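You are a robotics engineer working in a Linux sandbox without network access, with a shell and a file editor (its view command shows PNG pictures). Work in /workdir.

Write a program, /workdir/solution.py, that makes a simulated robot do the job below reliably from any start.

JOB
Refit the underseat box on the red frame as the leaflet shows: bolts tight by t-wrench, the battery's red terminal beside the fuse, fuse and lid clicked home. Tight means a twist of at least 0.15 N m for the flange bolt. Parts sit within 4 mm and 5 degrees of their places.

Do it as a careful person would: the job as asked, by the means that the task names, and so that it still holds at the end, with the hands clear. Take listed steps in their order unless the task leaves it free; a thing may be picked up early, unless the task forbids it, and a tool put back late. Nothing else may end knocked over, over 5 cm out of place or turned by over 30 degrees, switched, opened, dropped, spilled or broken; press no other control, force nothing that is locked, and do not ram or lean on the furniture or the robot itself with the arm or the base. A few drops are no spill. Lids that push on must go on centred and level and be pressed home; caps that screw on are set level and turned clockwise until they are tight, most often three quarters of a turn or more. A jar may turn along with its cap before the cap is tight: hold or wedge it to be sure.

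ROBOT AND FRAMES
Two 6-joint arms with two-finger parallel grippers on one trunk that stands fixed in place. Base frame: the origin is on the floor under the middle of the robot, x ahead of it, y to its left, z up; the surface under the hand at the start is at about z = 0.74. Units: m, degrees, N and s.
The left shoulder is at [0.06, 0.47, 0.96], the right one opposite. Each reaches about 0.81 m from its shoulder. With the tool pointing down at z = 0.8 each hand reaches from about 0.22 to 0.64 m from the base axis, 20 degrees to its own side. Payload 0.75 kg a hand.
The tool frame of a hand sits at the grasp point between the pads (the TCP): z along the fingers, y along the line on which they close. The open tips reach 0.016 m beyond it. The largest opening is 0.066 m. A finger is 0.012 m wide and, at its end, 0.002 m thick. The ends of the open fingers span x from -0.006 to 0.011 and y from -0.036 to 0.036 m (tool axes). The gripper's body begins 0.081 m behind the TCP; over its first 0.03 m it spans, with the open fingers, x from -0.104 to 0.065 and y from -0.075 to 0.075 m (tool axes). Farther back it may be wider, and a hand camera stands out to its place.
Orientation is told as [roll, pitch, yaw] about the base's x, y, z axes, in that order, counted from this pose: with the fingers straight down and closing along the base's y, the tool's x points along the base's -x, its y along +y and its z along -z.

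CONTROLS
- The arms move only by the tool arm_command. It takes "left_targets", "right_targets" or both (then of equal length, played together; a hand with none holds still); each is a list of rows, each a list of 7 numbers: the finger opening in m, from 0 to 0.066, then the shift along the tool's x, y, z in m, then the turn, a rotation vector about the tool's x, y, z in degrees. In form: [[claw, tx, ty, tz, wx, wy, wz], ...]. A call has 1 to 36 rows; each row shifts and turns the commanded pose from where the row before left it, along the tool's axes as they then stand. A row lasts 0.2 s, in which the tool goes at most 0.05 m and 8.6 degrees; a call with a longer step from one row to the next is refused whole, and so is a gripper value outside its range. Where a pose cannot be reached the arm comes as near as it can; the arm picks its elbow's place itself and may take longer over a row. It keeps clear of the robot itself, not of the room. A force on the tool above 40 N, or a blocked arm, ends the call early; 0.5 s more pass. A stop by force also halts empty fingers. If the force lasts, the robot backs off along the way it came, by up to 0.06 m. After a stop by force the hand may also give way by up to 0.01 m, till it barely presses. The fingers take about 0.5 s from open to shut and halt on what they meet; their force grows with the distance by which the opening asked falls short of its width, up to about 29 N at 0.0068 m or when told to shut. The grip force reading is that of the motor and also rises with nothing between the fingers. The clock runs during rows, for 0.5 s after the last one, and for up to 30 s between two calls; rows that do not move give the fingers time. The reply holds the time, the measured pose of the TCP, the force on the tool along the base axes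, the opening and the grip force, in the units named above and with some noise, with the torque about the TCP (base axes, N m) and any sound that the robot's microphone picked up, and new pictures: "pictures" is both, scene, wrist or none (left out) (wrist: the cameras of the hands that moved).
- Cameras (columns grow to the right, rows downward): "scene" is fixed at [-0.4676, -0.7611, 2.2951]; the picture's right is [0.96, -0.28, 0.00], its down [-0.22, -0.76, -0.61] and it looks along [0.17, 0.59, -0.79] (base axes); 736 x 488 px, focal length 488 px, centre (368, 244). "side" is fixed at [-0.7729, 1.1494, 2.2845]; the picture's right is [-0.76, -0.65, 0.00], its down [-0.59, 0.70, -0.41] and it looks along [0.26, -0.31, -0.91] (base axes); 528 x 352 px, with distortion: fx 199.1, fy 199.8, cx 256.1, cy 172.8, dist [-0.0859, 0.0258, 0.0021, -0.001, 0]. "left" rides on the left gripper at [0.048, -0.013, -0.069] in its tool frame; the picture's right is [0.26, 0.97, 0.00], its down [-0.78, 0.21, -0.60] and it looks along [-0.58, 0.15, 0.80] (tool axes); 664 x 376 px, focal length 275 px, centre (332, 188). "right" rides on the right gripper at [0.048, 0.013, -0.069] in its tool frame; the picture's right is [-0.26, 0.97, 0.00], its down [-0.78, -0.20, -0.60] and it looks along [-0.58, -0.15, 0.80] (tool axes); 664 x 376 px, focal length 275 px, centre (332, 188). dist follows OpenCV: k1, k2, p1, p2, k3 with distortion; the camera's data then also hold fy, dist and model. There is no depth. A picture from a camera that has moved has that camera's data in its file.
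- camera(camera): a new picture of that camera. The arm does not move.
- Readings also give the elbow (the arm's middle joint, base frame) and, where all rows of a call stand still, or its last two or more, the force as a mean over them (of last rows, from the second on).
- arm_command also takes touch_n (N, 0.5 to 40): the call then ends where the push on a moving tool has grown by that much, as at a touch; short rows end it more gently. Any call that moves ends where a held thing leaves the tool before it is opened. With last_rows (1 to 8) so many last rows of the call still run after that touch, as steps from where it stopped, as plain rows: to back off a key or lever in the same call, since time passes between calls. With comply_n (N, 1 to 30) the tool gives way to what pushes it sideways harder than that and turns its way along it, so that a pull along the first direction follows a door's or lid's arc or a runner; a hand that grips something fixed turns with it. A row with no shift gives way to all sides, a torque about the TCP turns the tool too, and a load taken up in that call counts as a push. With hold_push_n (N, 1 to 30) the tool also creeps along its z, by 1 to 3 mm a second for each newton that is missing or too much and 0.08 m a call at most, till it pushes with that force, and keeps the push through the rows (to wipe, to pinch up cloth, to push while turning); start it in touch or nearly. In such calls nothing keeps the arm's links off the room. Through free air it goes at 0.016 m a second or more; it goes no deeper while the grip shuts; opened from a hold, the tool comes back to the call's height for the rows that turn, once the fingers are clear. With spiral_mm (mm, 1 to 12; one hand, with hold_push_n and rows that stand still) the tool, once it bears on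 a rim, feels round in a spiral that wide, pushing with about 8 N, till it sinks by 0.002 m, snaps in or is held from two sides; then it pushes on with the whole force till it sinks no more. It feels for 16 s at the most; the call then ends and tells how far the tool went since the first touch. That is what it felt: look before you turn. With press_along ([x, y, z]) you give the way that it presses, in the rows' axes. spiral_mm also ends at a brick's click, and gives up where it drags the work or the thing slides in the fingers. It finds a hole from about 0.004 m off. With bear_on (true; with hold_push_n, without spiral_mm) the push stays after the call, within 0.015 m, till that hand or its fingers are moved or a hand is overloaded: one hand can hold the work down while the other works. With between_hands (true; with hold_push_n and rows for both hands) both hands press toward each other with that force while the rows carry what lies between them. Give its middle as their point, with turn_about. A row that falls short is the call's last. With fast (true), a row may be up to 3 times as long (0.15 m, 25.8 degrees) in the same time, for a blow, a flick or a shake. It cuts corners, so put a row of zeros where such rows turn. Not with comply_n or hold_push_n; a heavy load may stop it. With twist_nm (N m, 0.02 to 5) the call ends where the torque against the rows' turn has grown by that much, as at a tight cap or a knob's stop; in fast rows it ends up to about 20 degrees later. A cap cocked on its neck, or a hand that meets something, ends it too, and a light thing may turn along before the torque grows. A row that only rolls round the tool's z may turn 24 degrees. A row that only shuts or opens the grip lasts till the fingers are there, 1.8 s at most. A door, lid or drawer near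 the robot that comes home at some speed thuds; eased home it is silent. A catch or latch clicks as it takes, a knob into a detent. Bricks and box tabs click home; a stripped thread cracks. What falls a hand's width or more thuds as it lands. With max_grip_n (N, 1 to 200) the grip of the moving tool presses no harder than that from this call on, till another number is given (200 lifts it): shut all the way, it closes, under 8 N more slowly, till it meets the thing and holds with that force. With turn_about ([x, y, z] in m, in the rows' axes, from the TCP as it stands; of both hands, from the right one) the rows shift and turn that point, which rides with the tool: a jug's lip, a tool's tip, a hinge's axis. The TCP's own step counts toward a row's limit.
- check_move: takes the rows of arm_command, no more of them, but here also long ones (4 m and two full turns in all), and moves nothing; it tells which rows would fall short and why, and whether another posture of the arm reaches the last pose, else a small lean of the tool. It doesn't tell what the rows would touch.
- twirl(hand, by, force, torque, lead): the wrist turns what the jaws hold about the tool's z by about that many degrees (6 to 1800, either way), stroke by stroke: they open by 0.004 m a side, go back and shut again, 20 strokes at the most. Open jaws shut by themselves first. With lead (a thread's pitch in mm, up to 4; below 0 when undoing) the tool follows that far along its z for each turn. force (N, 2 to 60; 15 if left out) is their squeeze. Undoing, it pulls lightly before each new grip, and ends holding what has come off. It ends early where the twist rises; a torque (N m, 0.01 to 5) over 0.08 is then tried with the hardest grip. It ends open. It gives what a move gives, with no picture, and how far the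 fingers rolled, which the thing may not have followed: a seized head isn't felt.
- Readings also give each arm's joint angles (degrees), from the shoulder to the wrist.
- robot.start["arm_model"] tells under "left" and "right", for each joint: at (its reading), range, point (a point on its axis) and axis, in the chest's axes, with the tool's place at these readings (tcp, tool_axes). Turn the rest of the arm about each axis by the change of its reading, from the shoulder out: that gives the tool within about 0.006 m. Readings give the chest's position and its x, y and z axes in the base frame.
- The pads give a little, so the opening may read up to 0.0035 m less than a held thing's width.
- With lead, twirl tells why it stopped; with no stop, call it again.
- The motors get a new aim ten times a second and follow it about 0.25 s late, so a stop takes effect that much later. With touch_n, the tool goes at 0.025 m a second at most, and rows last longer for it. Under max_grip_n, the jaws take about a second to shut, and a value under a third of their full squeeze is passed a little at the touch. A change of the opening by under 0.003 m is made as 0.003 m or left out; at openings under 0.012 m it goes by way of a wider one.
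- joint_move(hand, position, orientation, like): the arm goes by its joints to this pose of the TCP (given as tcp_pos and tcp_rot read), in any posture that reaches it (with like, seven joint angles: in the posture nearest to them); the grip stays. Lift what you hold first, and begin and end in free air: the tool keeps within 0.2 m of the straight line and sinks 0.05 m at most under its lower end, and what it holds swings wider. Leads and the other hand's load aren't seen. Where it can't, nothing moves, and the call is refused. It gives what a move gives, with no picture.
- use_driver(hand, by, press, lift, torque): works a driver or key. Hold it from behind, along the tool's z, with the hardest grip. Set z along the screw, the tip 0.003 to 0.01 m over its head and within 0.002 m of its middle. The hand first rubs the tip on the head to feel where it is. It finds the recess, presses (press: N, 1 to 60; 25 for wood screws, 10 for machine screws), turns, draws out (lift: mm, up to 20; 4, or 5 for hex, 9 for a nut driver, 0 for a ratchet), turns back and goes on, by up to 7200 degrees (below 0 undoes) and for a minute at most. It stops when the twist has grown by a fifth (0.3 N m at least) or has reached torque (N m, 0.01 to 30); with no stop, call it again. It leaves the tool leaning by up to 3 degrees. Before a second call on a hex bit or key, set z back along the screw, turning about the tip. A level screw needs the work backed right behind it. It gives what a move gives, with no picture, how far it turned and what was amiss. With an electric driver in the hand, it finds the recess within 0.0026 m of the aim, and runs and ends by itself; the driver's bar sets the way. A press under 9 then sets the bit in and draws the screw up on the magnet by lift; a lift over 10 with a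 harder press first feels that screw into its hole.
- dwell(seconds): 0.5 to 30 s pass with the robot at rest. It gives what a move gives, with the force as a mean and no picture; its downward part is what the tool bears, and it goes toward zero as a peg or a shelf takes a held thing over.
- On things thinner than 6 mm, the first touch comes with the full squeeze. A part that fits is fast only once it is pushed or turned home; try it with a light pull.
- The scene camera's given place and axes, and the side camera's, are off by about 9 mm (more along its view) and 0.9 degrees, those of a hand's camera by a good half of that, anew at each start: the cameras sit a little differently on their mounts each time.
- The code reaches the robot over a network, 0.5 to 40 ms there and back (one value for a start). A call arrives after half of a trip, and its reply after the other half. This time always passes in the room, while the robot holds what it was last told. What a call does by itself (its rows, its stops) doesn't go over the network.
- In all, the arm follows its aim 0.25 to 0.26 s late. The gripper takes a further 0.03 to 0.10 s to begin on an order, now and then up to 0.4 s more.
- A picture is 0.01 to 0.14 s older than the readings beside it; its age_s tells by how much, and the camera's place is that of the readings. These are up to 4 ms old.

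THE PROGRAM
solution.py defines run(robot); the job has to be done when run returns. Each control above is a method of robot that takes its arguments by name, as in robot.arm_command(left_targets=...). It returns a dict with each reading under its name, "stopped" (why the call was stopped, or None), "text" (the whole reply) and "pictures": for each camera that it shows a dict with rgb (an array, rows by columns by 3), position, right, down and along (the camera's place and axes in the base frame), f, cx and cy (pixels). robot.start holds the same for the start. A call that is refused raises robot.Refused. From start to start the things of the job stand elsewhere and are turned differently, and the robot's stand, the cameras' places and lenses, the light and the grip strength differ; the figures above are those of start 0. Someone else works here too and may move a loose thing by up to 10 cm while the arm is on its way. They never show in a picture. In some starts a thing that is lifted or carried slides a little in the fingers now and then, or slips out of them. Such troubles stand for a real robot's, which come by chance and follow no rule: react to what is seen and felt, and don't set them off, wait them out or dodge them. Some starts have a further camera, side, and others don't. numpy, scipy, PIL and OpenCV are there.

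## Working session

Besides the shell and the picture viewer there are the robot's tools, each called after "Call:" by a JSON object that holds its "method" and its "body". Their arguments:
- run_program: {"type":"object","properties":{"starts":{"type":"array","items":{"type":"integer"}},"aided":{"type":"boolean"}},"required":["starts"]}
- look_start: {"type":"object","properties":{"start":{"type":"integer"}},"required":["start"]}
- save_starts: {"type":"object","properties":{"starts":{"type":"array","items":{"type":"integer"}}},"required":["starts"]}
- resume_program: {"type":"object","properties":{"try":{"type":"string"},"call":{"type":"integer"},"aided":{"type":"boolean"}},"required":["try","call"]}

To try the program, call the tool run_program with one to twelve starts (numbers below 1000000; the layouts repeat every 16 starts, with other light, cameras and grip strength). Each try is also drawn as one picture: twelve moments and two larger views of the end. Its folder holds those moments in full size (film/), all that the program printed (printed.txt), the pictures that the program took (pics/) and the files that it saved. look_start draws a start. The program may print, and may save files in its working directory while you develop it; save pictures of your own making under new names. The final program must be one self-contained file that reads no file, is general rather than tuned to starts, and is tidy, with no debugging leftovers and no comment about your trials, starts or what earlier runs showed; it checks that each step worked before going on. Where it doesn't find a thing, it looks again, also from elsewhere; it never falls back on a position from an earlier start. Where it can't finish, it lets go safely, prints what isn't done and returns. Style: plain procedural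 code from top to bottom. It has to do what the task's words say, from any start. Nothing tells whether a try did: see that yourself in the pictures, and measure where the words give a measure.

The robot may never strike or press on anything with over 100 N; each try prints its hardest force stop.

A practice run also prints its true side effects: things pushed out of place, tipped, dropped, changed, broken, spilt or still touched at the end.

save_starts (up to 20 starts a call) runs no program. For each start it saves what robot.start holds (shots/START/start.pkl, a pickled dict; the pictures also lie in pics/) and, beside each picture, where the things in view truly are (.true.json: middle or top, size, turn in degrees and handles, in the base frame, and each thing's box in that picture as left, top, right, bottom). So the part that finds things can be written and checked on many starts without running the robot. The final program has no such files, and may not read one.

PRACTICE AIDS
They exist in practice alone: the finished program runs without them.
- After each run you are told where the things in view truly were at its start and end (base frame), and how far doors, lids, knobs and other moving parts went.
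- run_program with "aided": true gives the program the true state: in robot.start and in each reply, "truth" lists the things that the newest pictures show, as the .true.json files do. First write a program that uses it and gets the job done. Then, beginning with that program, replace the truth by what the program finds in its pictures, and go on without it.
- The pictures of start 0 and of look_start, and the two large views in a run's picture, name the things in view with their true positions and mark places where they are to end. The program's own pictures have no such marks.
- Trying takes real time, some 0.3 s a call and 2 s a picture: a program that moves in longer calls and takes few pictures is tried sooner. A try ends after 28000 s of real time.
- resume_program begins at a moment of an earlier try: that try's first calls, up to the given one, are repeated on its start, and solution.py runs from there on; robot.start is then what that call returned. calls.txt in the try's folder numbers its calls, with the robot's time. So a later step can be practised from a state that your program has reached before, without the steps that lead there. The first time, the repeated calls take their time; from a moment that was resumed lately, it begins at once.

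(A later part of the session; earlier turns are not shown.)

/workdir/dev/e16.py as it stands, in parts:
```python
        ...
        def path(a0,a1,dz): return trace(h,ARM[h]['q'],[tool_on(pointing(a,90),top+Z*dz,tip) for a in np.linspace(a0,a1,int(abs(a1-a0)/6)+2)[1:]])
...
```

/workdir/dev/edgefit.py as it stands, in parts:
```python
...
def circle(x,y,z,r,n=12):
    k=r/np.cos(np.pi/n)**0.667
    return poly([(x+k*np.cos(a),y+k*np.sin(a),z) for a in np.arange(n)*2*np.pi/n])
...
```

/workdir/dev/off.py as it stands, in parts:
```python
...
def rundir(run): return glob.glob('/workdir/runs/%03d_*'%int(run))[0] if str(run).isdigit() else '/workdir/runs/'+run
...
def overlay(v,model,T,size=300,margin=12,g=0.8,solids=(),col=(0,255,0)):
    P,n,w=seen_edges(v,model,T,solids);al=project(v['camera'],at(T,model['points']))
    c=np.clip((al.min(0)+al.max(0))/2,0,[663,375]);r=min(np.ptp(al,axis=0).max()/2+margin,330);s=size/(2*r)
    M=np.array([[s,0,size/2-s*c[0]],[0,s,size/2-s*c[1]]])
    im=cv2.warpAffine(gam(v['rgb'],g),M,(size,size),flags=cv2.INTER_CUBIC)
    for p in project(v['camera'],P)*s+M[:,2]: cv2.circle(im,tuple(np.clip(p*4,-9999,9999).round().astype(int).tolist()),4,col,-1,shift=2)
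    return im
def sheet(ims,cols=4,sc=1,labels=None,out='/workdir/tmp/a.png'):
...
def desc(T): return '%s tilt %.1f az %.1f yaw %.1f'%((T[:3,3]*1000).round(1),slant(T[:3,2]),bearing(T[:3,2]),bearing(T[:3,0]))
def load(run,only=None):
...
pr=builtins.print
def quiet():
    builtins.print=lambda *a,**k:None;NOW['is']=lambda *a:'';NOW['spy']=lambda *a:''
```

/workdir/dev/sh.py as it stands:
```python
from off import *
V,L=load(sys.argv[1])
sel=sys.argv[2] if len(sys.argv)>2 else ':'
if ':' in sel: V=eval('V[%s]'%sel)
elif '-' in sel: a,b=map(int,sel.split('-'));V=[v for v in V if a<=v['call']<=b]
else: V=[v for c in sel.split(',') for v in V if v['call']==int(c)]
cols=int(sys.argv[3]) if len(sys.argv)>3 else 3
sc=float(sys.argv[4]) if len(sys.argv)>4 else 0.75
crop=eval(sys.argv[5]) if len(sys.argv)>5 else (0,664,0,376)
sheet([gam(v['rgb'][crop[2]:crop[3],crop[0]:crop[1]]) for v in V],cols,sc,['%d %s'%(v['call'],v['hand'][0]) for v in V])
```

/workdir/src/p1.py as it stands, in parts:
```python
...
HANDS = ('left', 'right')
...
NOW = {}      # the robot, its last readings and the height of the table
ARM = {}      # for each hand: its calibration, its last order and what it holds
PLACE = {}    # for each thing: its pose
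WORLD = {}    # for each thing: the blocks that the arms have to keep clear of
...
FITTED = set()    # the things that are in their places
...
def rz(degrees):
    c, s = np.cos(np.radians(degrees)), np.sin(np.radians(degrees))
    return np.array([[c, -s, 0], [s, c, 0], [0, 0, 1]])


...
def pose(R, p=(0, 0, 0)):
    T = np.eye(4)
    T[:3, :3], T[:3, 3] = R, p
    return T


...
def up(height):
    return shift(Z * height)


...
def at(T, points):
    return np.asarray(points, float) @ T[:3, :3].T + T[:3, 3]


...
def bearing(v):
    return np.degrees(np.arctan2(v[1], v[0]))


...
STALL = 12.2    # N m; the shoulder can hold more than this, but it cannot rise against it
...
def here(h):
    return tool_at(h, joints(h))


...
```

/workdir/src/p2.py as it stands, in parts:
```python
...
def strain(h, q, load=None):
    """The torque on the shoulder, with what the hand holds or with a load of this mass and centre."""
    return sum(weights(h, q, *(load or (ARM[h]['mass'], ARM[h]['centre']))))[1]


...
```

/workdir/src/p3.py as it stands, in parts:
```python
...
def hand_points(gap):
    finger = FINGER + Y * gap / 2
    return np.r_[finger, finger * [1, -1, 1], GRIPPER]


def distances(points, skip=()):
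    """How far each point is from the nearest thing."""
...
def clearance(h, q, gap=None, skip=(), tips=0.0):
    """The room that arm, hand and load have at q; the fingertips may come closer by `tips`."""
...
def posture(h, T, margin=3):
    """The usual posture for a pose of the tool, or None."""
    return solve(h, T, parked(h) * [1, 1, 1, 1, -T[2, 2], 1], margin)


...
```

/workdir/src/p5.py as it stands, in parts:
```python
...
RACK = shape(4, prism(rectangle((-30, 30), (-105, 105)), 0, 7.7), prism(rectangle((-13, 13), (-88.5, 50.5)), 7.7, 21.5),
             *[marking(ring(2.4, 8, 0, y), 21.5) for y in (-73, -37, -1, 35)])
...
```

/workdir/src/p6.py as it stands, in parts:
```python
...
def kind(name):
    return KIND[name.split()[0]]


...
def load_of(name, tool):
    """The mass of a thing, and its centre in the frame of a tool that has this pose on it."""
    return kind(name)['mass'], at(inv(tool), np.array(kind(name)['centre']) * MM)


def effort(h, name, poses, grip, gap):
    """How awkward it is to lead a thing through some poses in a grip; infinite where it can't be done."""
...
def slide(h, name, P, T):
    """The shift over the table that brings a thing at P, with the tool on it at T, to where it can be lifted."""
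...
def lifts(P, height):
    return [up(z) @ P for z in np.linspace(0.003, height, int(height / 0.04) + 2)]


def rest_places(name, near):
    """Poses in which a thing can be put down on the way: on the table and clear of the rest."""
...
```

View /workdir/tmp/a.png

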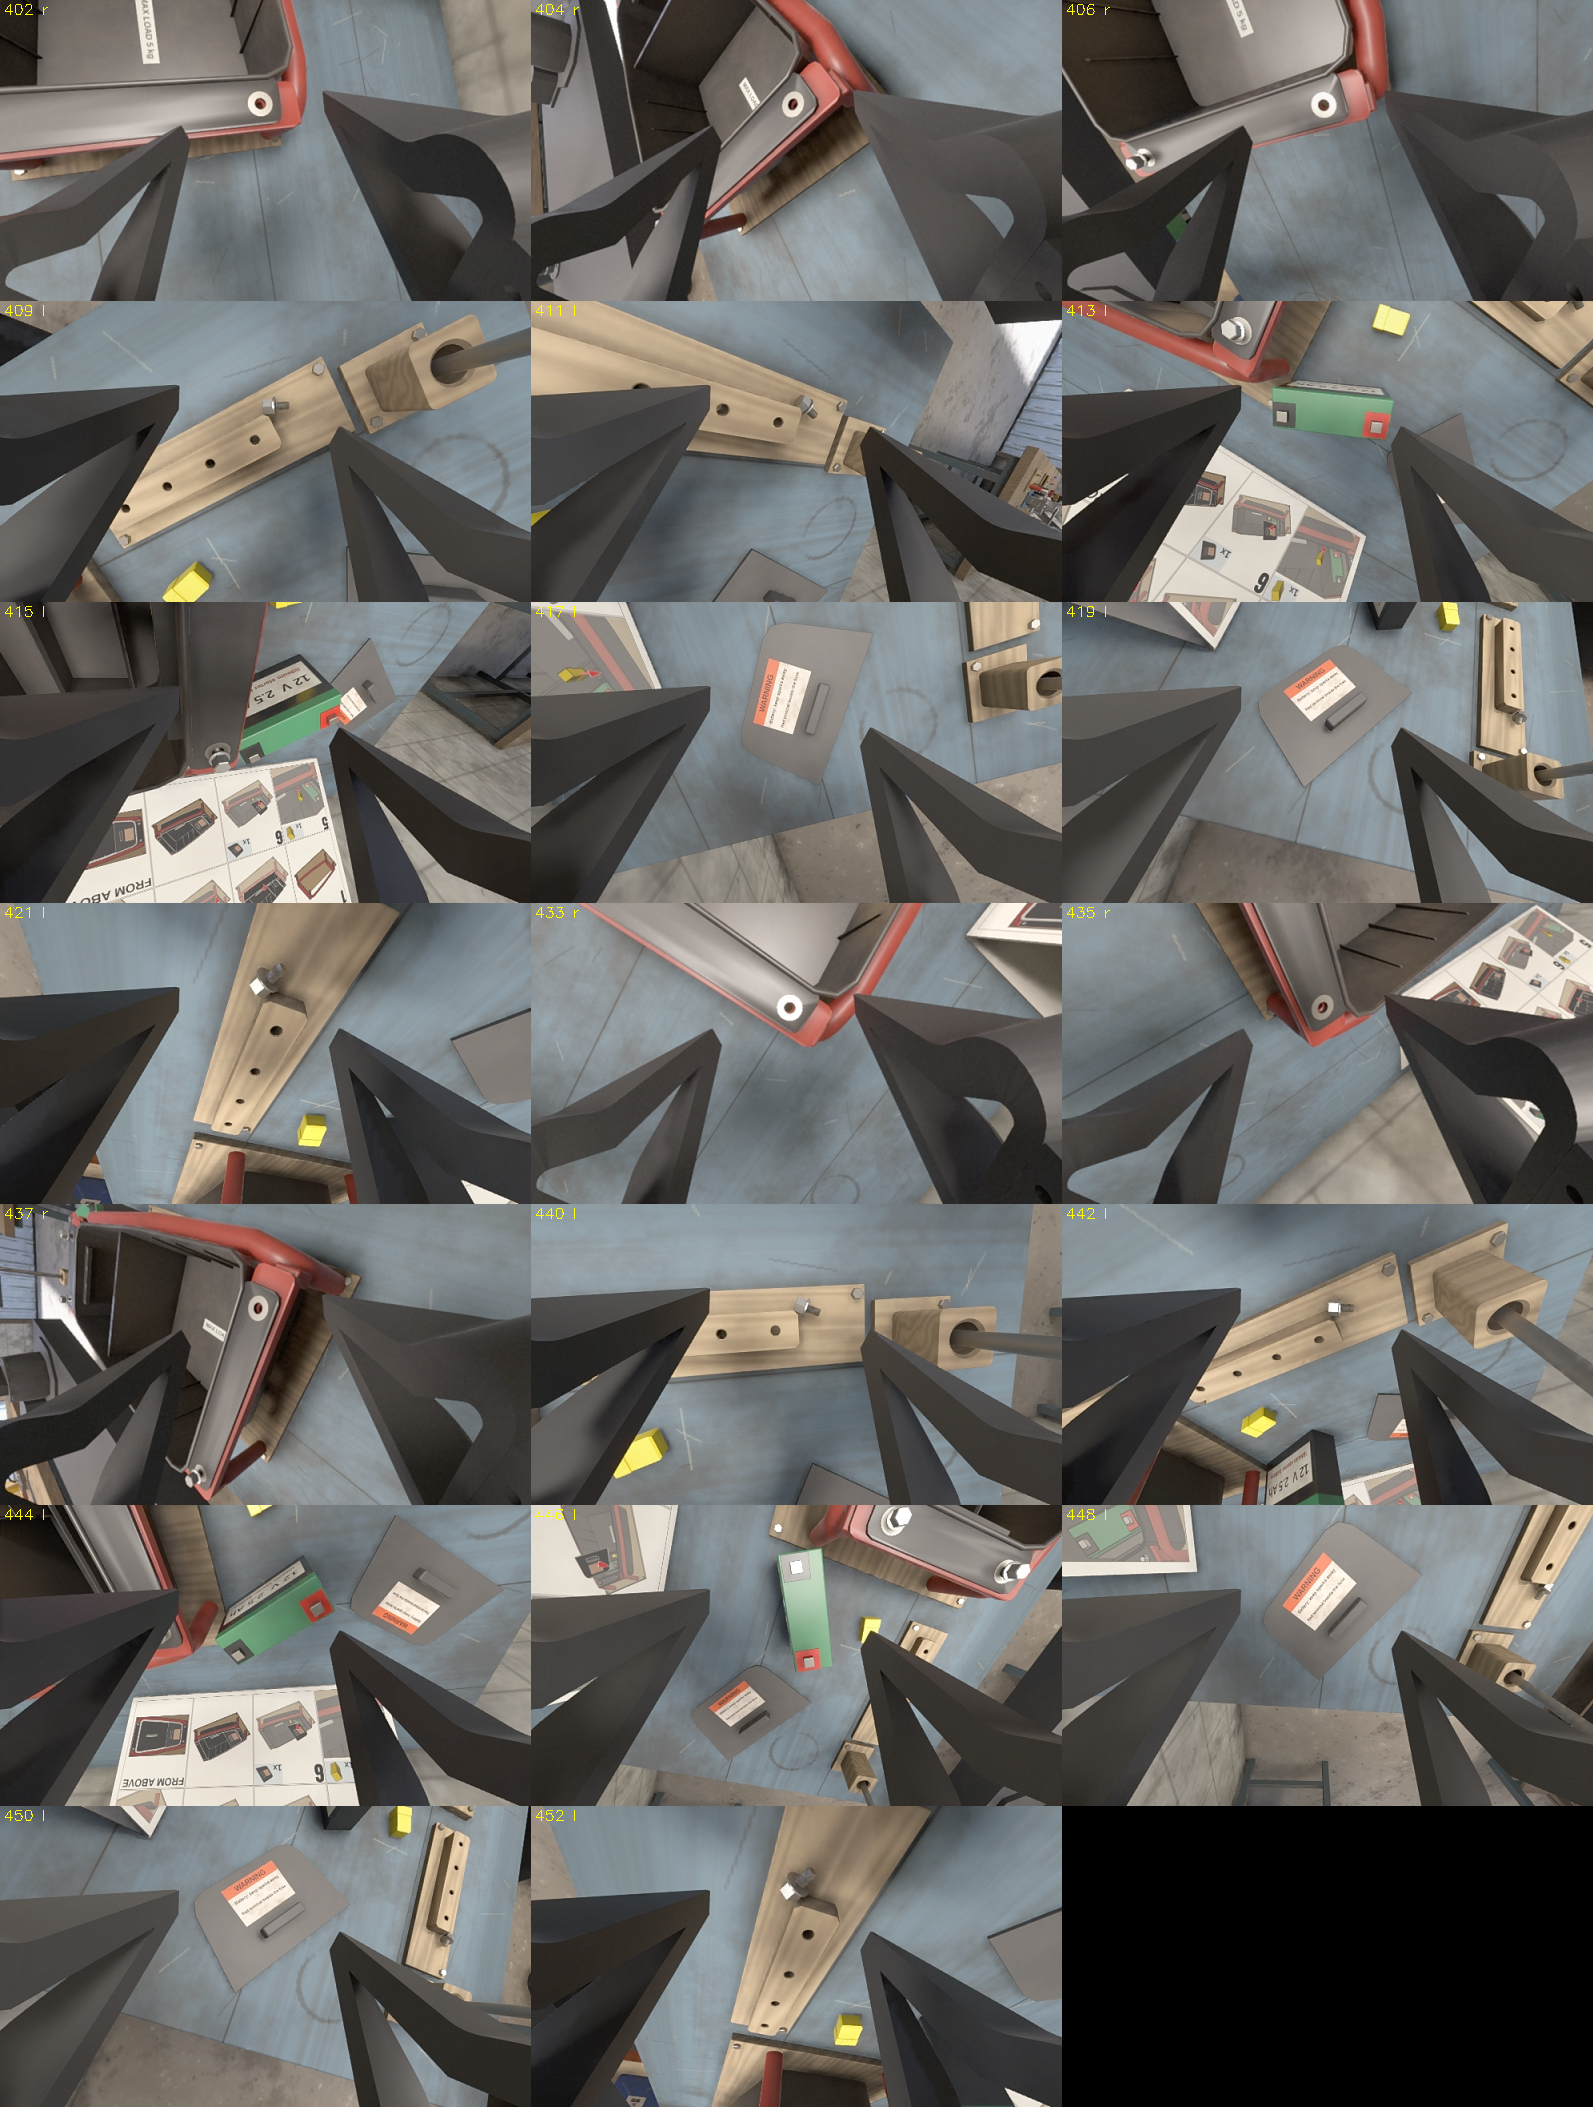

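```bash
cd /workdir/dev; export OMP_NUM_THREADS=1; echo $PYTHONPATH; cat > ../tmp/j1.py <<'E'
import sys;sys.path.insert(0,'/workdir/dev')
from off import *
V,L=load('061_start8',lambda v:v['call'] in (409,411,421,452))
for i in range(419,430):
    c,kw,r=L[i]
    if 'left_tcp_pos' in r:
        NOW['read']=r;T=here('left')
        pr(i+1,c,len(kw.get('left_targets',[])),desc(T),r['left_wrist_force'],r['left_finger_gap'],distances(at(T,hand_points(r['left_finger_gap'])),('bolt 4',)).min(),r['stopped'])
sheet([overlay(v,RACK,PLACE['rack'],500) for v in V if 'rgb' in v],2)
E
python ../tmp/j1.py
```

```text
420 arm_command 34 [322.4 398.  802.2] tilt 174.2 az -85.0 yaw 95.9 [-4.0, 0.8, 0.5] 0.0655 0.01281204508203232 None
422 arm_command 6 [322.7 399.2 777.8] tilt 174.5 az -84.2 yaw 95.1 [0.3, -0.8, 1.3] 0.0238 0.000807226521325255 None
423 arm_command 3 [322.7 399.2 777.8] tilt 174.5 az -84.2 yaw 94.9 [0.6, -0.7, 3.8] 0.0238 0.0008112423758829257 None
424 arm_command 3 [323.  399.3 778. ] tilt 174.4 az -83.4 yaw 95.0 [3.8, -0.9, 3.6] 0.0238 0.0010600404539080621 None
425 arm_command 3 [323.1 399.3 777.9] tilt 174.4 az -82.3 yaw 95.0 [1.4, -1.5, 3.4] 0.0234 0.0009857863823816704 None
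426 arm_command 3 [322.6 399.5 777.8] tilt 174.4 az -82.1 yaw 95.0 [2.5, -0.4, 1.7] 0.0238 0.0008578960323529783 None
427 arm_command 5 [323.2 399.4 777.7] tilt 174.1 az -78.6 yaw 95.0 [-2.7, 0.8, 4.5] 0.0234 0.0009170541450478353 stopped in row 5 (left hand): the force on the tool passed its limit at 44 N (the readings are from after the stop); the commanded pose is now the measured one
428 joint_move 0 [323.2 399.4 777.8] tilt 174.1 az -78.6 yaw 95.0 [-1.3, 0.3, 3.0] 0.0234 0.0010172771099720146 None
429 arm_command 2 [318.3 398.9 778. ] tilt 174.2 az -88.4 yaw 94.9 [-6.5, 0.8, 9.3] 0.0338 0.0009050446032141668 None
430 arm_command 21 [ 287.   449.5 1100. ] tilt 164.0 az -9.0 yaw 176.0 [0.8, -0.1, -1.4] 0.0353 0.1705743788527505 None
```

View /workdir/tmp/a.png

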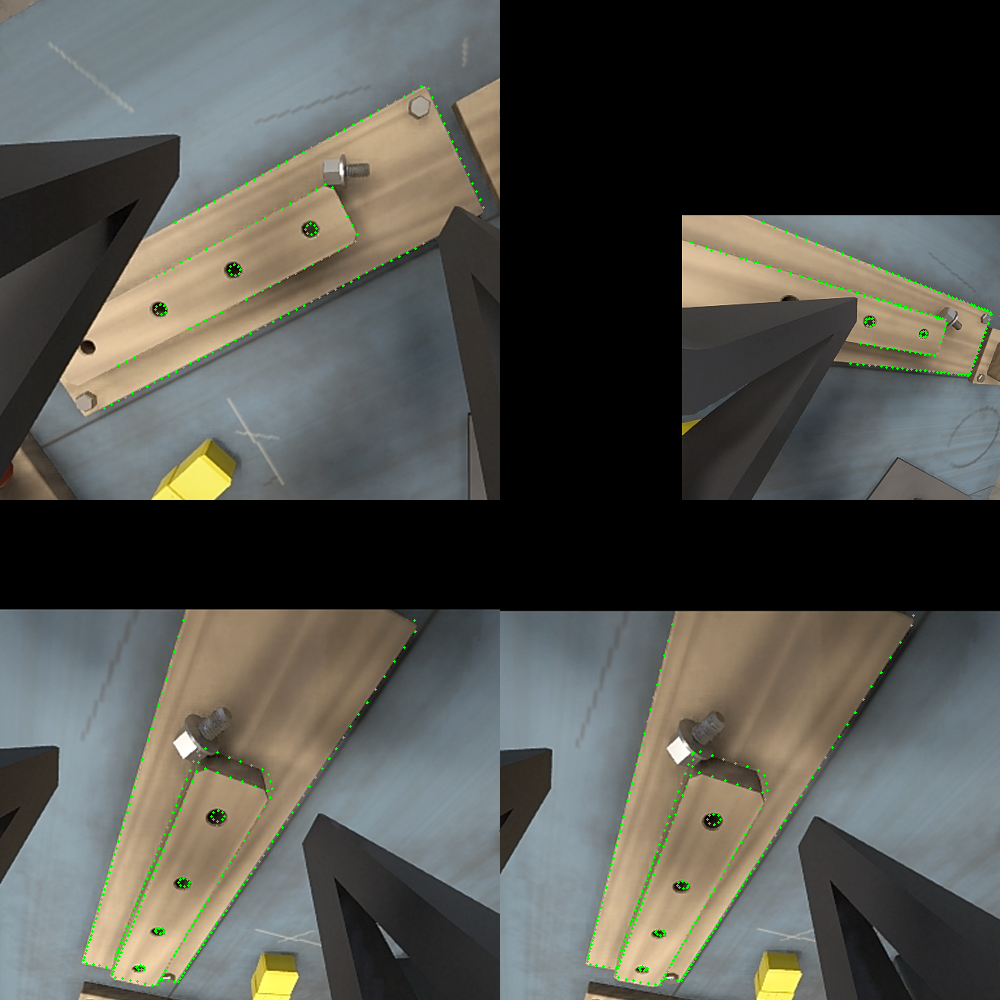

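```bash
cd /workdir/dev; export OMP_NUM_THREADS=1; cat >> off.py <<'E'
def restore(run,name):
    "state at a checkpoint (ck_KK) or failure (fail_N)"
    D=pickle.load(open(rundir(run)+'/'+name+'.pkl','rb'))
    ARM.update(D['arm']);WORLD.clear();WORLD.update(D['world']);PLACE.clear();PLACE.update(D['place']);FITTED.clear();FITTED.update(D['fitted']);NOW.update(D['now']);return D
def topview(x=(0.15,0.8),y=(-0.7,0.7),res=0.001,extra=(),out='/workdir/tmp/a.png'):
    xs,ys=np.arange(x[1],x[0],-res),np.arange(y[1],y[0],-res);im=np.zeros((len(xs),len(ys),3),np.uint8)+30
    for name,bl in WORLD.items():
        for b in bl:
            from scipy.spatial import HalfspaceIntersection
            c=np.linalg.lstsq(b[:3,:3],(b[:3,3]-b[3:,3])/2,rcond=None)[0]
            P=HalfspaceIntersection(b*[1,1,1,-1],c).intersections
            uv=np.int32(np.c_[(y[1]-P[:,1])/res,(x[1]-P[:,0])/res]);cv2.polylines(im,[cv2.convexHull(uv)],True,(int(min(255,80+(P[:,2].max()-0.74)*1500)),200,200))
    for P,col in extra:
        for p in P: cv2.circle(im,(int((y[1]-p[1])/res),int((x[1]-p[0])/res)),1,col,-1)
    cv2.imwrite(out,im[:,:,::-1])
E
ls ../runs/061_start9/*.pkl ../runs/061_start14/fail*; python sh.py 061_start9 497-512 3 0.8; cp ../tmp/a.png ../tmp/b.png; cat > ../tmp/j2.py <<'E'
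import sys;sys.path.insert(0,'/workdir/dev')
from off import *
quiet()
D=restore('061_start9',sorted(glob.glob('/workdir/runs/061_start9/fail*'))[-1].split('/')[-1][:-4])
for k,P in PLACE.items(): pr(k,desc(P))
topview(extra=[(NOW['spots'],(90,90,90))])
E
python ../tmp/j2.py
```

```text
../runs/061_start14/fail_1218.pkl
../runs/061_start14/fail_1236.pkl
../runs/061_start14/fail_1250.pkl
../runs/061_start9/ck_00.pkl
../runs/061_start9/ck_01.pkl
../runs/061_start9/ck_02.pkl
../runs/061_start9/ck_03.pkl
../runs/061_start9/ck_04.pkl
../runs/061_start9/ck_05.pkl
../runs/061_start9/fail_334.pkl
../runs/061_start9/fail_400.pkl
../runs/061_start9/fail_511.pkl
../runs/061_start9/fail_533.pkl
../runs/061_start9/fail_555.pkl
../runs/061_start9/log.pkl
frame [ 392.7 -100.2  740.7] tilt 0.2 az 157.4 yaw -89.8
box [ 393.7 -100.3  753.2] tilt 0.3 az -23.0 yaw -89.9
battery [533.7 148.7 740.1] tilt 0.2 az 120.4 yaw -96.7
lid [443.  285.8 740.4] tilt 0.2 az -120.3 yaw -90.2
rack [283.1 244.7 740. ] tilt 0.0 az -88.2 yaw 0.2
wrench [292.6 390.1 747.9] tilt 0.1 az -173.2 yaw 0.0
stand [292.6 390.1 740. ] tilt 0.0 az 0.0 yaw 0.2
fuse [464.5 412.  746.1] tilt 87.3 az -98.1 yaw -103.6
bolt 1 [342.7  82.2 869. ] tilt 0.0 az 0.0 yaw 18.3
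bolt 2 [443.1  82.  868.8] tilt 0.0 az 0.0 yaw 35.6
bolt 3 [328.8 220.5 746.2] tilt 61.0 az -156.6 yaw -121.6
bolt 4 [415.5 211.5 747.2] tilt 106.9 az 19.7 yaw 137.8
```

View /workdir/tmp/a.png

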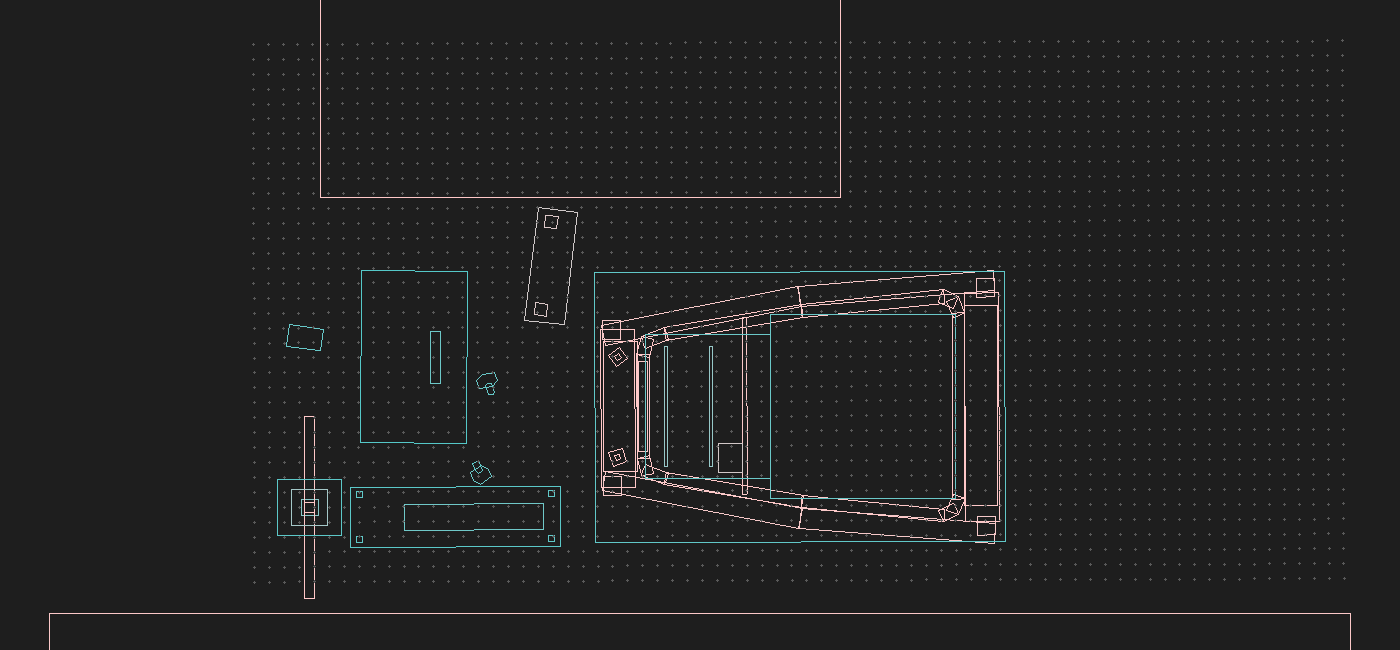

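View /workdir/tmp/b.png

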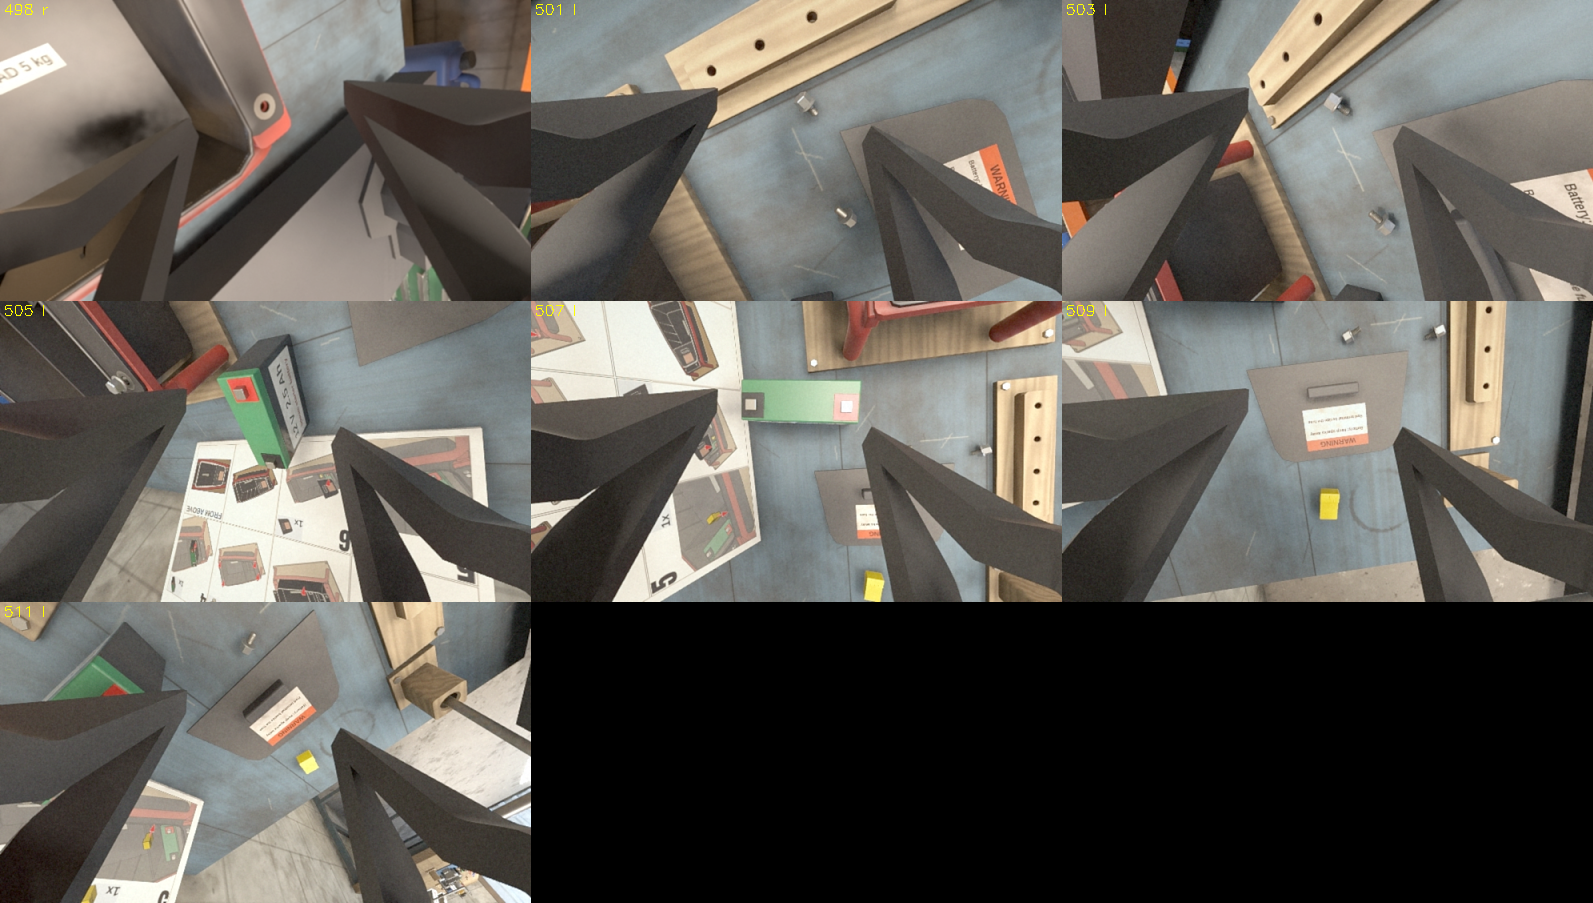

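```bash
cd /workdir/dev; export OMP_NUM_THREADS=1; cat > ../tmp/j3.py <<'E'
import sys;sys.path.insert(0,'/workdir/dev')
from off import *
quiet()
D=restore('061_start9','fail_511')
loc=dict(D['loc']);seat=loc['start_bolt']['seat'];name='bolt 3'
stages = (0, 0), (0, 20), (0, 40), (0.03, 40), (0.03, 20), (0.03, 0)
endings = [[up(z) @ seat @ pose(rz(yaw - turn)) for z, turn in stages] for yaw in range(0, 360, 15)]
table=loc['plan']['table'];left=loc['plan']['left'];n=len(endings)
places=rest_places(name,PLACE[name][:3,3]);keys=[(h,g) for h in HANDS for g in kind(name)['grips']]
G=len(keys)//2
pr('endings',table[:G,:n].min(),table[G:,:n].min(1)[:6])
for j,P in enumerate(places): pr((P[:3,3]*1000).round(),round(bearing(P[:3,2])),'L %.1f R %.1f Rseat %.1f left %.1f'%(table[:G,n+j].min(),table[G:,n+j].min(),table[G:G+6,n+j].min(),left[n+j]))
E
python ../tmp/j3.py
```

```text
endings inf [0.1617 0.5037 0.8426 0.9712 1.048  1.0104]
[219.  -3. 748.] 0 L inf R inf Rseat inf left inf
[368. 177. 748.] 0 L 2.5 R inf Rseat inf left inf
[547. 416. 748.] 0 L 0.7 R inf Rseat inf left inf
[ 564. -404.  748.] 0 L inf R 0.7 Rseat inf left 9.0
[219.  -3. 748.] 20 L inf R inf Rseat inf left inf
[368. 176. 748.] 20 L 0.9 R inf Rseat inf left inf
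[546. 416. 748.] 20 L 0.7 R inf Rseat inf left inf
[ 564. -405.  748.] 20 L inf R 0.7 Rseat inf left 9.0
[219.  -3. 748.] 40 L inf R inf Rseat inf left inf
[367. 176. 748.] 40 L 0.7 R inf Rseat inf left inf
[546. 415. 748.] 40 L 0.7 R inf Rseat inf left inf
[ 564. -405.  748.] 40 L inf R 0.7 Rseat inf left 9.0
[218.  -3. 748.] 60 L inf R inf Rseat inf left inf
[367. 177. 748.] 60 L 0.7 R inf Rseat inf left inf
[546. 416. 748.] 60 L 0.7 R inf Rseat inf left inf
[ 563. -405.  748.] 60 L inf R 0.7 Rseat inf left 9.0
[219.  -2. 748.] 80 L inf R inf Rseat inf left inf
[368. 177. 748.] 80 L 0.7 R inf Rseat inf left inf
[547. 416. 748.] 80 L 0.6 R inf Rseat inf left inf
[ 564. -404.  748.] 80 L inf R 0.7 Rseat inf left 9.0
[219.  -2. 748.] 100 L inf R inf Rseat inf left inf
[368. 177. 748.] 100 L 0.7 R inf Rseat inf left inf
[547. 416. 748.] 100 L 0.6 R inf Rseat inf left inf
[ 564. -404.  748.] 100 L inf R 0.7 Rseat inf left 9.0
[220.  -3. 748.] 120 L inf R inf Rseat inf left inf
[369. 177. 748.] 120 L 0.7 R inf Rseat inf left inf
[548. 416. 748.] 120 L 0.6 R inf Rseat inf left inf
[ 565. -405.  748.] 120 L inf R 0.7 Rseat inf left 9.0
[220.  -3. 748.] 140 L inf R inf Rseat inf left inf
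[369. 176. 748.] 140 L 1.0 R inf Rseat inf left inf
[547. 415. 748.] 140 L 0.6 R inf Rseat inf left inf
[ 565. -405.  748.] 140 L inf R 0.7 Rseat inf left 9.0
[219.  -3. 748.] 160 L inf R inf Rseat inf left inf
[368. 176. 748.] 160 L 1.6 R inf Rseat inf left inf
[547. 416. 748.] 160 L 0.7 R inf Rseat inf left inf
[ 564. -405.  748.] 160 L inf R 0.7 Rseat 5.7 left 9.0
[219.  -3. 748.] 180 L inf R inf Rseat inf left inf
[368. 177. 748.] 180 L 2.4 R inf Rseat inf left inf
[547. 416. 748.] 180 L 0.7 R inf Rseat inf left inf
[ 564. -404.  748.] 180 L inf R 0.7 Rseat 0.7 left 4.6
[219.  -2. 748.] -160 L inf R inf Rseat inf left inf
[368. 178. 748.] -160 L 0.8 R inf Rseat inf left inf
[547. 417. 748.] -160 L 0.7 R inf Rseat inf left inf
[ 564. -404.  748.] -160 L inf R 0.6 Rseat 0.6 left 4.6
[220.  -2. 748.] -140 L inf R inf Rseat inf left inf
[369. 178. 748.] -140 L 0.7 R inf Rseat inf left inf
[547. 417. 748.] -140 L 0.7 R inf Rseat inf left inf
[ 565. -403.  748.] -140 L inf R 0.6 Rseat 0.6 left 4.6
[220.  -2. 748.] -120 L inf R inf Rseat inf left inf
[369. 177. 748.] -120 L 0.7 R inf Rseat inf left inf
[548. 417. 748.] -120 L 0.7 R inf Rseat inf left inf
[ 565. -404.  748.] -120 L inf R 0.6 Rseat 0.6 left 4.6
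[219.  -3. 748.] -100 L inf R inf Rseat inf left inf
[368. 177. 748.] -100 L 0.7 R inf Rseat inf left inf
[547. 416. 748.] -100 L 0.7 R inf Rseat inf left inf
[ 564. -404.  748.] -100 L inf R 0.6 Rseat 0.6 left 4.6
[219.  -3. 748.] -80 L inf R inf Rseat inf left inf
[368. 177. 748.] -80 L 0.7 R inf Rseat inf left inf
[547. 416. 748.] -80 L 0.7 R inf Rseat inf left inf
[ 564. -404.  748.] -80 L inf R 0.6 Rseat 0.6 left 4.6
[218.  -2. 748.] -60 L inf R inf Rseat inf left inf
[367. 177. 748.] -60 L 1.0 R inf Rseat inf left inf
[546. 417. 748.] -60 L 0.7 R inf Rseat inf left inf
[ 563. -404.  748.] -60 L inf R 0.7 Rseat inf left 9.0
[219.  -2. 748.] -40 L inf R inf Rseat inf left inf
[367. 178. 748.] -40 L 1.2 R inf Rseat inf left inf
[546. 417. 748.] -40 L 0.7 R inf Rseat inf left inf
[ 564. -403.  748.] -40 L inf R 0.7 Rseat inf left 9.0
[219.  -2. 748.] -20 L inf R inf Rseat inf left inf
[368. 178. 748.] -20 L 1.3 R inf Rseat inf left inf
[546. 417. 748.] -20 L 0.7 R inf Rseat inf left inf
[ 564. -404.  748.] -20 L inf R 0.7 Rseat inf left 9.0
```

```bash
cd /workdir/dev; export OMP_NUM_THREADS=1; cat > ../tmp/j4.py <<'E'
import sys;sys.path.insert(0,'/workdir/dev')
from off import *
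quiet()
D=restore('061_start14','fail_1218')
for k,P in PLACE.items(): pr(k,desc(P))
topview(x=(0.15,0.9),extra=[(NOW['spots'],(90,90,90))])
loc=dict(D['loc']);seat=loc['fit_battery']['seat'];name='battery'
endings=[lifts(up(0.015) @ seat, 0.1)]
table=loc['plan']['table'];left=loc['plan']['left'];n=len(endings)
places=rest_places(name,PLACE[name][:3,3]);keys=[(h,g) for h in HANDS for g in kind(name)['grips']]
G=len(keys)//2
pr('endings',table[:G,0],table[G:,0])
pr(left)
P=PLACE[name]
for k,(h,g) in enumerate(keys[:G]):
    T=P@g['tool'];q=posture(h,T)
    pr(k,desc(T),None if q is None else (q.round(),round(clearance(h,q,g['gap'],(name,'other arm')),4),round(strain(h,q,load_of(name,g['tool'])),2),effort(h,name,lifts(P,0.04),g,g['gap']),slide(h,name,P,T)),(table[k]+left).min())
pr(STALL)
E
python ../tmp/j4.py; python sh.py 061_start14 1208-1218 3 0.8;cp ../tmp/a.png ../tmp/b.png; python ../tmp/j4.py >/dev/null
```

```text
frame [ 497.1 -149.8  740.3] tilt 0.3 az -106.3 yaw -90.1
box [ 496.2 -149.5  752.9] tilt 0.5 az -17.5 yaw -90.1
battery [641.  103.1 739.2] tilt 0.2 az 111.5 yaw 12.7
lid [611.8 293.2 740.4] tilt 0.3 az -54.5 yaw 139.4
rack [386.4 195.6 740.3] tilt 0.0 az 20.7 yaw 0.1
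wrench [395.8 340.  749.1] tilt 0.2 az 137.1 yaw 111.3
stand [396.9 340.3 740.1] tilt 0.0 az 0.0 yaw -0.2
fuse [314.6 116.1 746.5] tilt 87.6 az -73.9 yaw -72.9
bolt 1 [446.8  32.5 863.8] tilt 0.0 az 0.0 yaw 88.2
bolt 2 [546.8  31.9 863.1] tilt 0.0 az 0.0 yaw 106.7
bolt 3 [ 411.8 -331.6  863.2] tilt 0.0 az 0.0 yaw 58.2
bolt 4 [ 581.4 -331.7  861.9] tilt 0.0 az 0.0 yaw 64.3
endings [9.8814    inf    inf    inf    inf    inf    inf    inf    inf    inf    inf    inf    inf    inf    inf    inf    inf    inf] [3.4917 1.3871 0.9843 0.9955 1.5217 1.6962    inf    inf    inf    inf    inf    inf    inf    inf    inf    inf    inf    inf]
[ 0.      4.2269     inf  4.2374 12.9911  4.2374 10.9364  4.8197 10.3652  4.8197 10.6215  5.0728 14.4411  5.6565     inf  7.0266     inf  7.2269     inf  6.0888     inf  5.2125 14.6001  4.7548
 12.5413  4.6851 11.7194  4.6851 12.1321  4.6851 15.7955  4.6851     inf  4.6851     inf  4.6452     inf]
0 [643.1  93.6 816.3] tilt 138.2 az 102.7 yaw 102.8 None 6.530418388844691
1 [642.3  97.5 819.9] tilt 138.2 az 102.7 yaw -77.2 None 6.019200947397596
2 [642.9  94.5 817.5] tilt 145.2 az 102.7 yaw 102.7 None 6.340998631232753
3 [642.   98.8 820.6] tilt 145.2 az 102.7 yaw -77.3 None 5.901814370648982
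4 [642.6  96.  818.9] tilt 155.2 az 102.6 yaw 102.7 None 4.848561126490917
5 [641.5 100.8 821.2] tilt 155.2 az 102.6 yaw -77.3 None 4.878250344732287
6 [642.1  98.4 820.4] tilt 168.2 az 102.5 yaw 102.7 None 4.713576664310856
7 [640.9 103.5 821.5] tilt 168.2 az 102.5 yaw -77.3 None 4.713576664310856
8 [641.5 100.7 821.2] tilt 179.8 az -68.5 yaw 102.7 None 4.232565265899918
9 [640.3 106.  821.2] tilt 179.8 az -68.5 yaw -77.3 None 4.226860752205631
10 [641.  103.2 821.5] tilt 167.8 az -77.1 yaw 102.7 None 4.255305196650076
11 [639.8 108.4 820.3] tilt 167.8 az -77.1 yaw -77.3 None 4.255305196650076
12 [640.3 105.9 821.2] tilt 154.8 az -77.2 yaw 102.7 None 4.350317542329088
13 [639.3 110.7 818.9] tilt 154.8 az -77.2 yaw -77.3 None 4.350317542329088
14 [639.9 107.9 820.5] tilt 144.8 az -77.2 yaw 102.7 None 4.470793332443813
15 [638.9 112.2 817.4] tilt 144.8 az -77.2 yaw -77.3 None 4.479015300037872
16 [639.6 109.2 819.9] tilt 137.8 az -77.2 yaw 102.7 None 4.664979053836991
17 [638.7 113.1 816.2] tilt 137.8 az -77.2 yaw -77.3 (array([ -22.,   67.,   34.,  -41.,   59., -108.]), np.float64(0.037), np.float64(13.61), np.float64(7.495074569457682), None) 4.668435057649809
12.2
```

View /workdir/tmp/a.png

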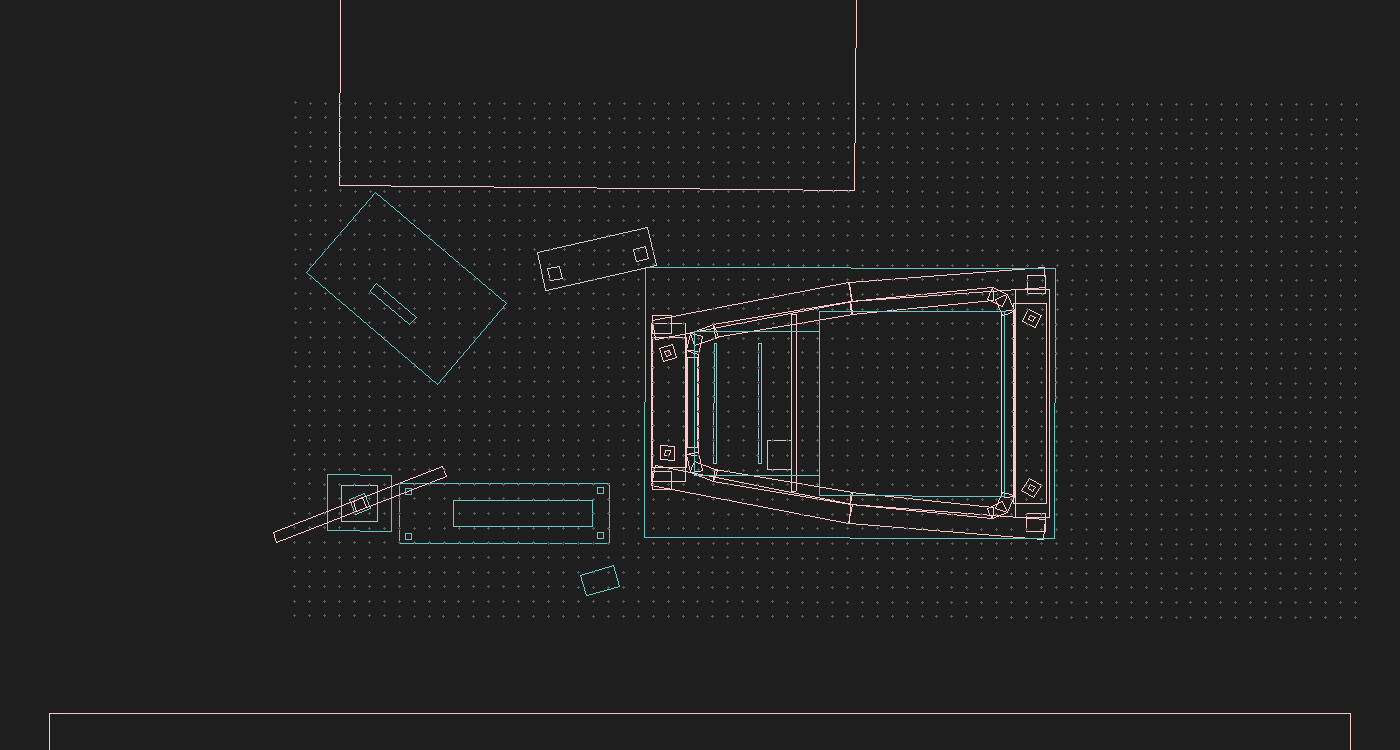

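View /workdir/tmp/b.png

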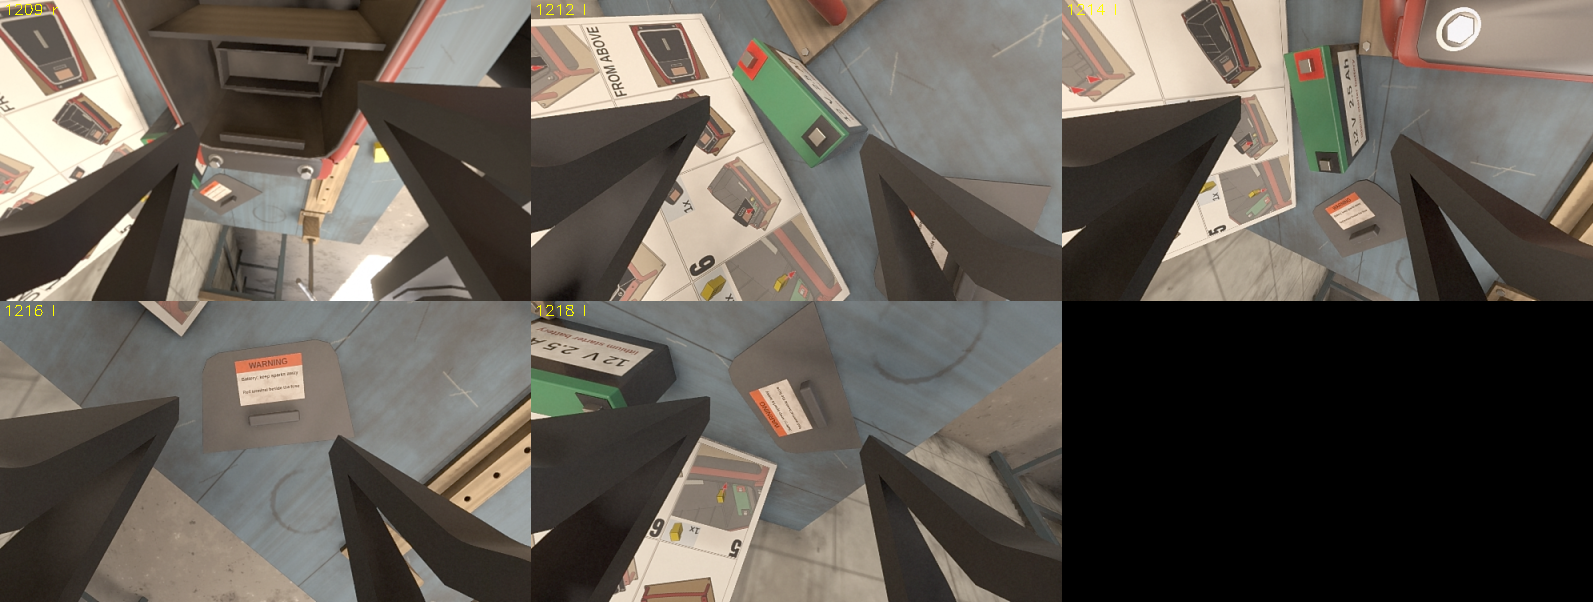

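```bash
cd /workdir; export OMP_NUM_THREADS=1; sed -n 1,30p src/p1.py; grep -n "def \|^[A-Z_, ]* = " src/p1.py | sed -n 1,80p; grep -n "def straight" -A14 src/p1.py; grep -n "def trace" -A14 src/p1.py; cat dev/sub.py
```

```text
"""Refit the underseat box on the red frame: box, four bolts, battery, fuse, lid."""
from itertools import combinations, product

import cv2
import numpy as np
import scipy.sparse as sparse
from scipy.sparse.csgraph import connected_components, dijkstra
from scipy.spatial import ConvexHull
from scipy.spatial.distance import cdist
from scipy.spatial.transform import Rotation

MM = 0.001
X, Y, Z = np.eye(3)
HANDS = ('left', 'right')
OTHER = {'left': 'right', 'right': 'left'}
SIDE = {'left': 1, 'right': -1}
RANDOM = np.random.default_rng(0)

NOW = {}      # the robot, its last readings and the height of the table
ARM = {}      # for each hand: its calibration, its last order and what it holds
PLACE = {}    # for each thing: its pose
WORLD = {}    # for each thing: the blocks that the arms have to keep clear of
THREADS = {}  # for two of the frame's holes: their place, and the views that showed them
FITTED = set()    # the things that are in their places


class Failed(Exception):
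    """A step could not be done."""


12:MM = 0.001
13:X, Y, Z = np.eye(3)
14:HANDS = ('left', 'right')
15:OTHER = {'left': 'right', 'right': 'left'}
16:SIDE = {'left': 1, 'right': -1}
17:RANDOM = np.random.default_rng(0)
19:NOW = {}      # the robot, its last readings and the height of the table
20:ARM = {}      # for each hand: its calibration, its last order and what it holds
21:PLACE = {}    # for each thing: its pose
22:WORLD = {}    # for each thing: the blocks that the arms have to keep clear of
23:THREADS = {}  # for two of the frame's holes: their place, and the views that showed them
24:FITTED = set()    # the things that are in their places
33:def unit(v):
37:def rot(axis, degrees):
41:def rz(degrees):
46:def ry(degrees):
51:def rvec(R):
55:def pose(R, p=(0, 0, 0)):
56:    T = np.eye(4)
61:def shift(p):
65:def up(height):
69:def about(point, R):
73:def inv(T):
77:def at(T, points):
81:def twist(v):
86:def apart(A, B):
90:def angle(A, B):
95:def between(A, B, t):
96:    R = rot(rvec(B[:3, :3] @ A[:3, :3].T), t) @ A[:3, :3]
100:def bearing(v):
104:def slant(v):
109:def wrap(degrees, period=360):
113:def level(T):
119:DOWN = np.diag([-1.0, 1, -1])
120:SHOULDER = {h: np.array([0.06, 0.47 * SIDE[h], 0.96]) for h in HANDS}
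121:JOINT_SIGN = {'left': np.array([-1.0, 1, 1, -1, 1, -1]), 'right': np.ones(6)}
122:UPPER_ARM, FOREARM, HAND = np.array([0.0595, 0, 0.3]), 0.3, 0.1998
123:LOWEST = np.array([-175, -104, 2, -175, -105, -175])
124:HIGHEST = np.array([175, 70, 178, 175, 126, 175])
125:AHEAD = np.array([0, 9, 130, 0, 41, 0])    # in this posture the fingertips are about where they are read
126:STIFFNESS = np.array([300, 160, 250, 65, 110, 10])
127:STALL = 12.2    # N m; the shoulder can hold more than this, but it cannot rise against it
128:HEAVY = 0.3     # kg; a thing of this mass droops in the fingers, and cannot be lifted far out
129:PAD = np.array([2.7, 0, 12]) * MM    # middle of the fingertips' pads in the tool frame
130:MOUNT = {h: pose(Rotation.from_matrix([[0.2565 * s, -0.7752, -0.5772], [0.9666, 0.2057 * s, 0.1532 * s],
135:def pointing(azimuth, tilt, roll=0):
140:def chain(h, q):
154:def fk(h, q):
158:def ik(h, T, near, margin):
168:    M = (rz(arm[0]) @ ry(arm[1] + arm[2])).T @ T[:3, :3]
175:def read_pose(h):
176:    R = Rotation.from_euler('xyz', NOW['read'][h + '_tcp_rot'], degrees=True).as_matrix()
180:def joints(h):
187:def opening(h):
191:def actual(h, q):
196:def tool_at(h, q):
201:def here(h):
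205:def goal(h):
209:def solve(h, T, near=None, margin=3):
216:def arc(h, q0, q1, step=0.035, turn=7):
223:def trace(h, q0, poses):
234:def straight(h, q0, B, step=0.02, turn=6):
235:    A = tool_at(h, q0)
234:def straight(h, q0, B, step=0.02, turn=6):
235-    A = tool_at(h, q0)
236-    n = int(max(apart(A, B) / step, angle(A, B) / turn)) + 1
237-    return trace(h, q0, [between(A, B, (i + 1) / n) for i in range(n)])
223:def trace(h, q0, poses):
224-    """The joint angles along some poses of the tool, or None if one can't be reached."""
225-    qs = [q0]
226-    for T in poses:
227-        q = solve(h, T, qs[-1], 1.5)
228-        if q is None or np.abs(q - qs[-1]).max() > 35:
229-            return None
230-        qs.append(q)
231-    return qs[1:]
232-
233-
234-def straight(h, q0, B, step=0.02, turn=6):
235-    A = tool_at(h, q0)
236-    n = int(max(apart(A, B) / step, angle(A, B) / turn)) + 1
237-    return trace(h, q0, [between(A, B, (i + 1) / n) for i in range(n)])
def sub(f,a,b):
    f='/workdir/'+f;s=open(f).read();assert s.count(a)==1,(f,a,s.count(a));open(f,'w').write(s.replace(a,b))
```

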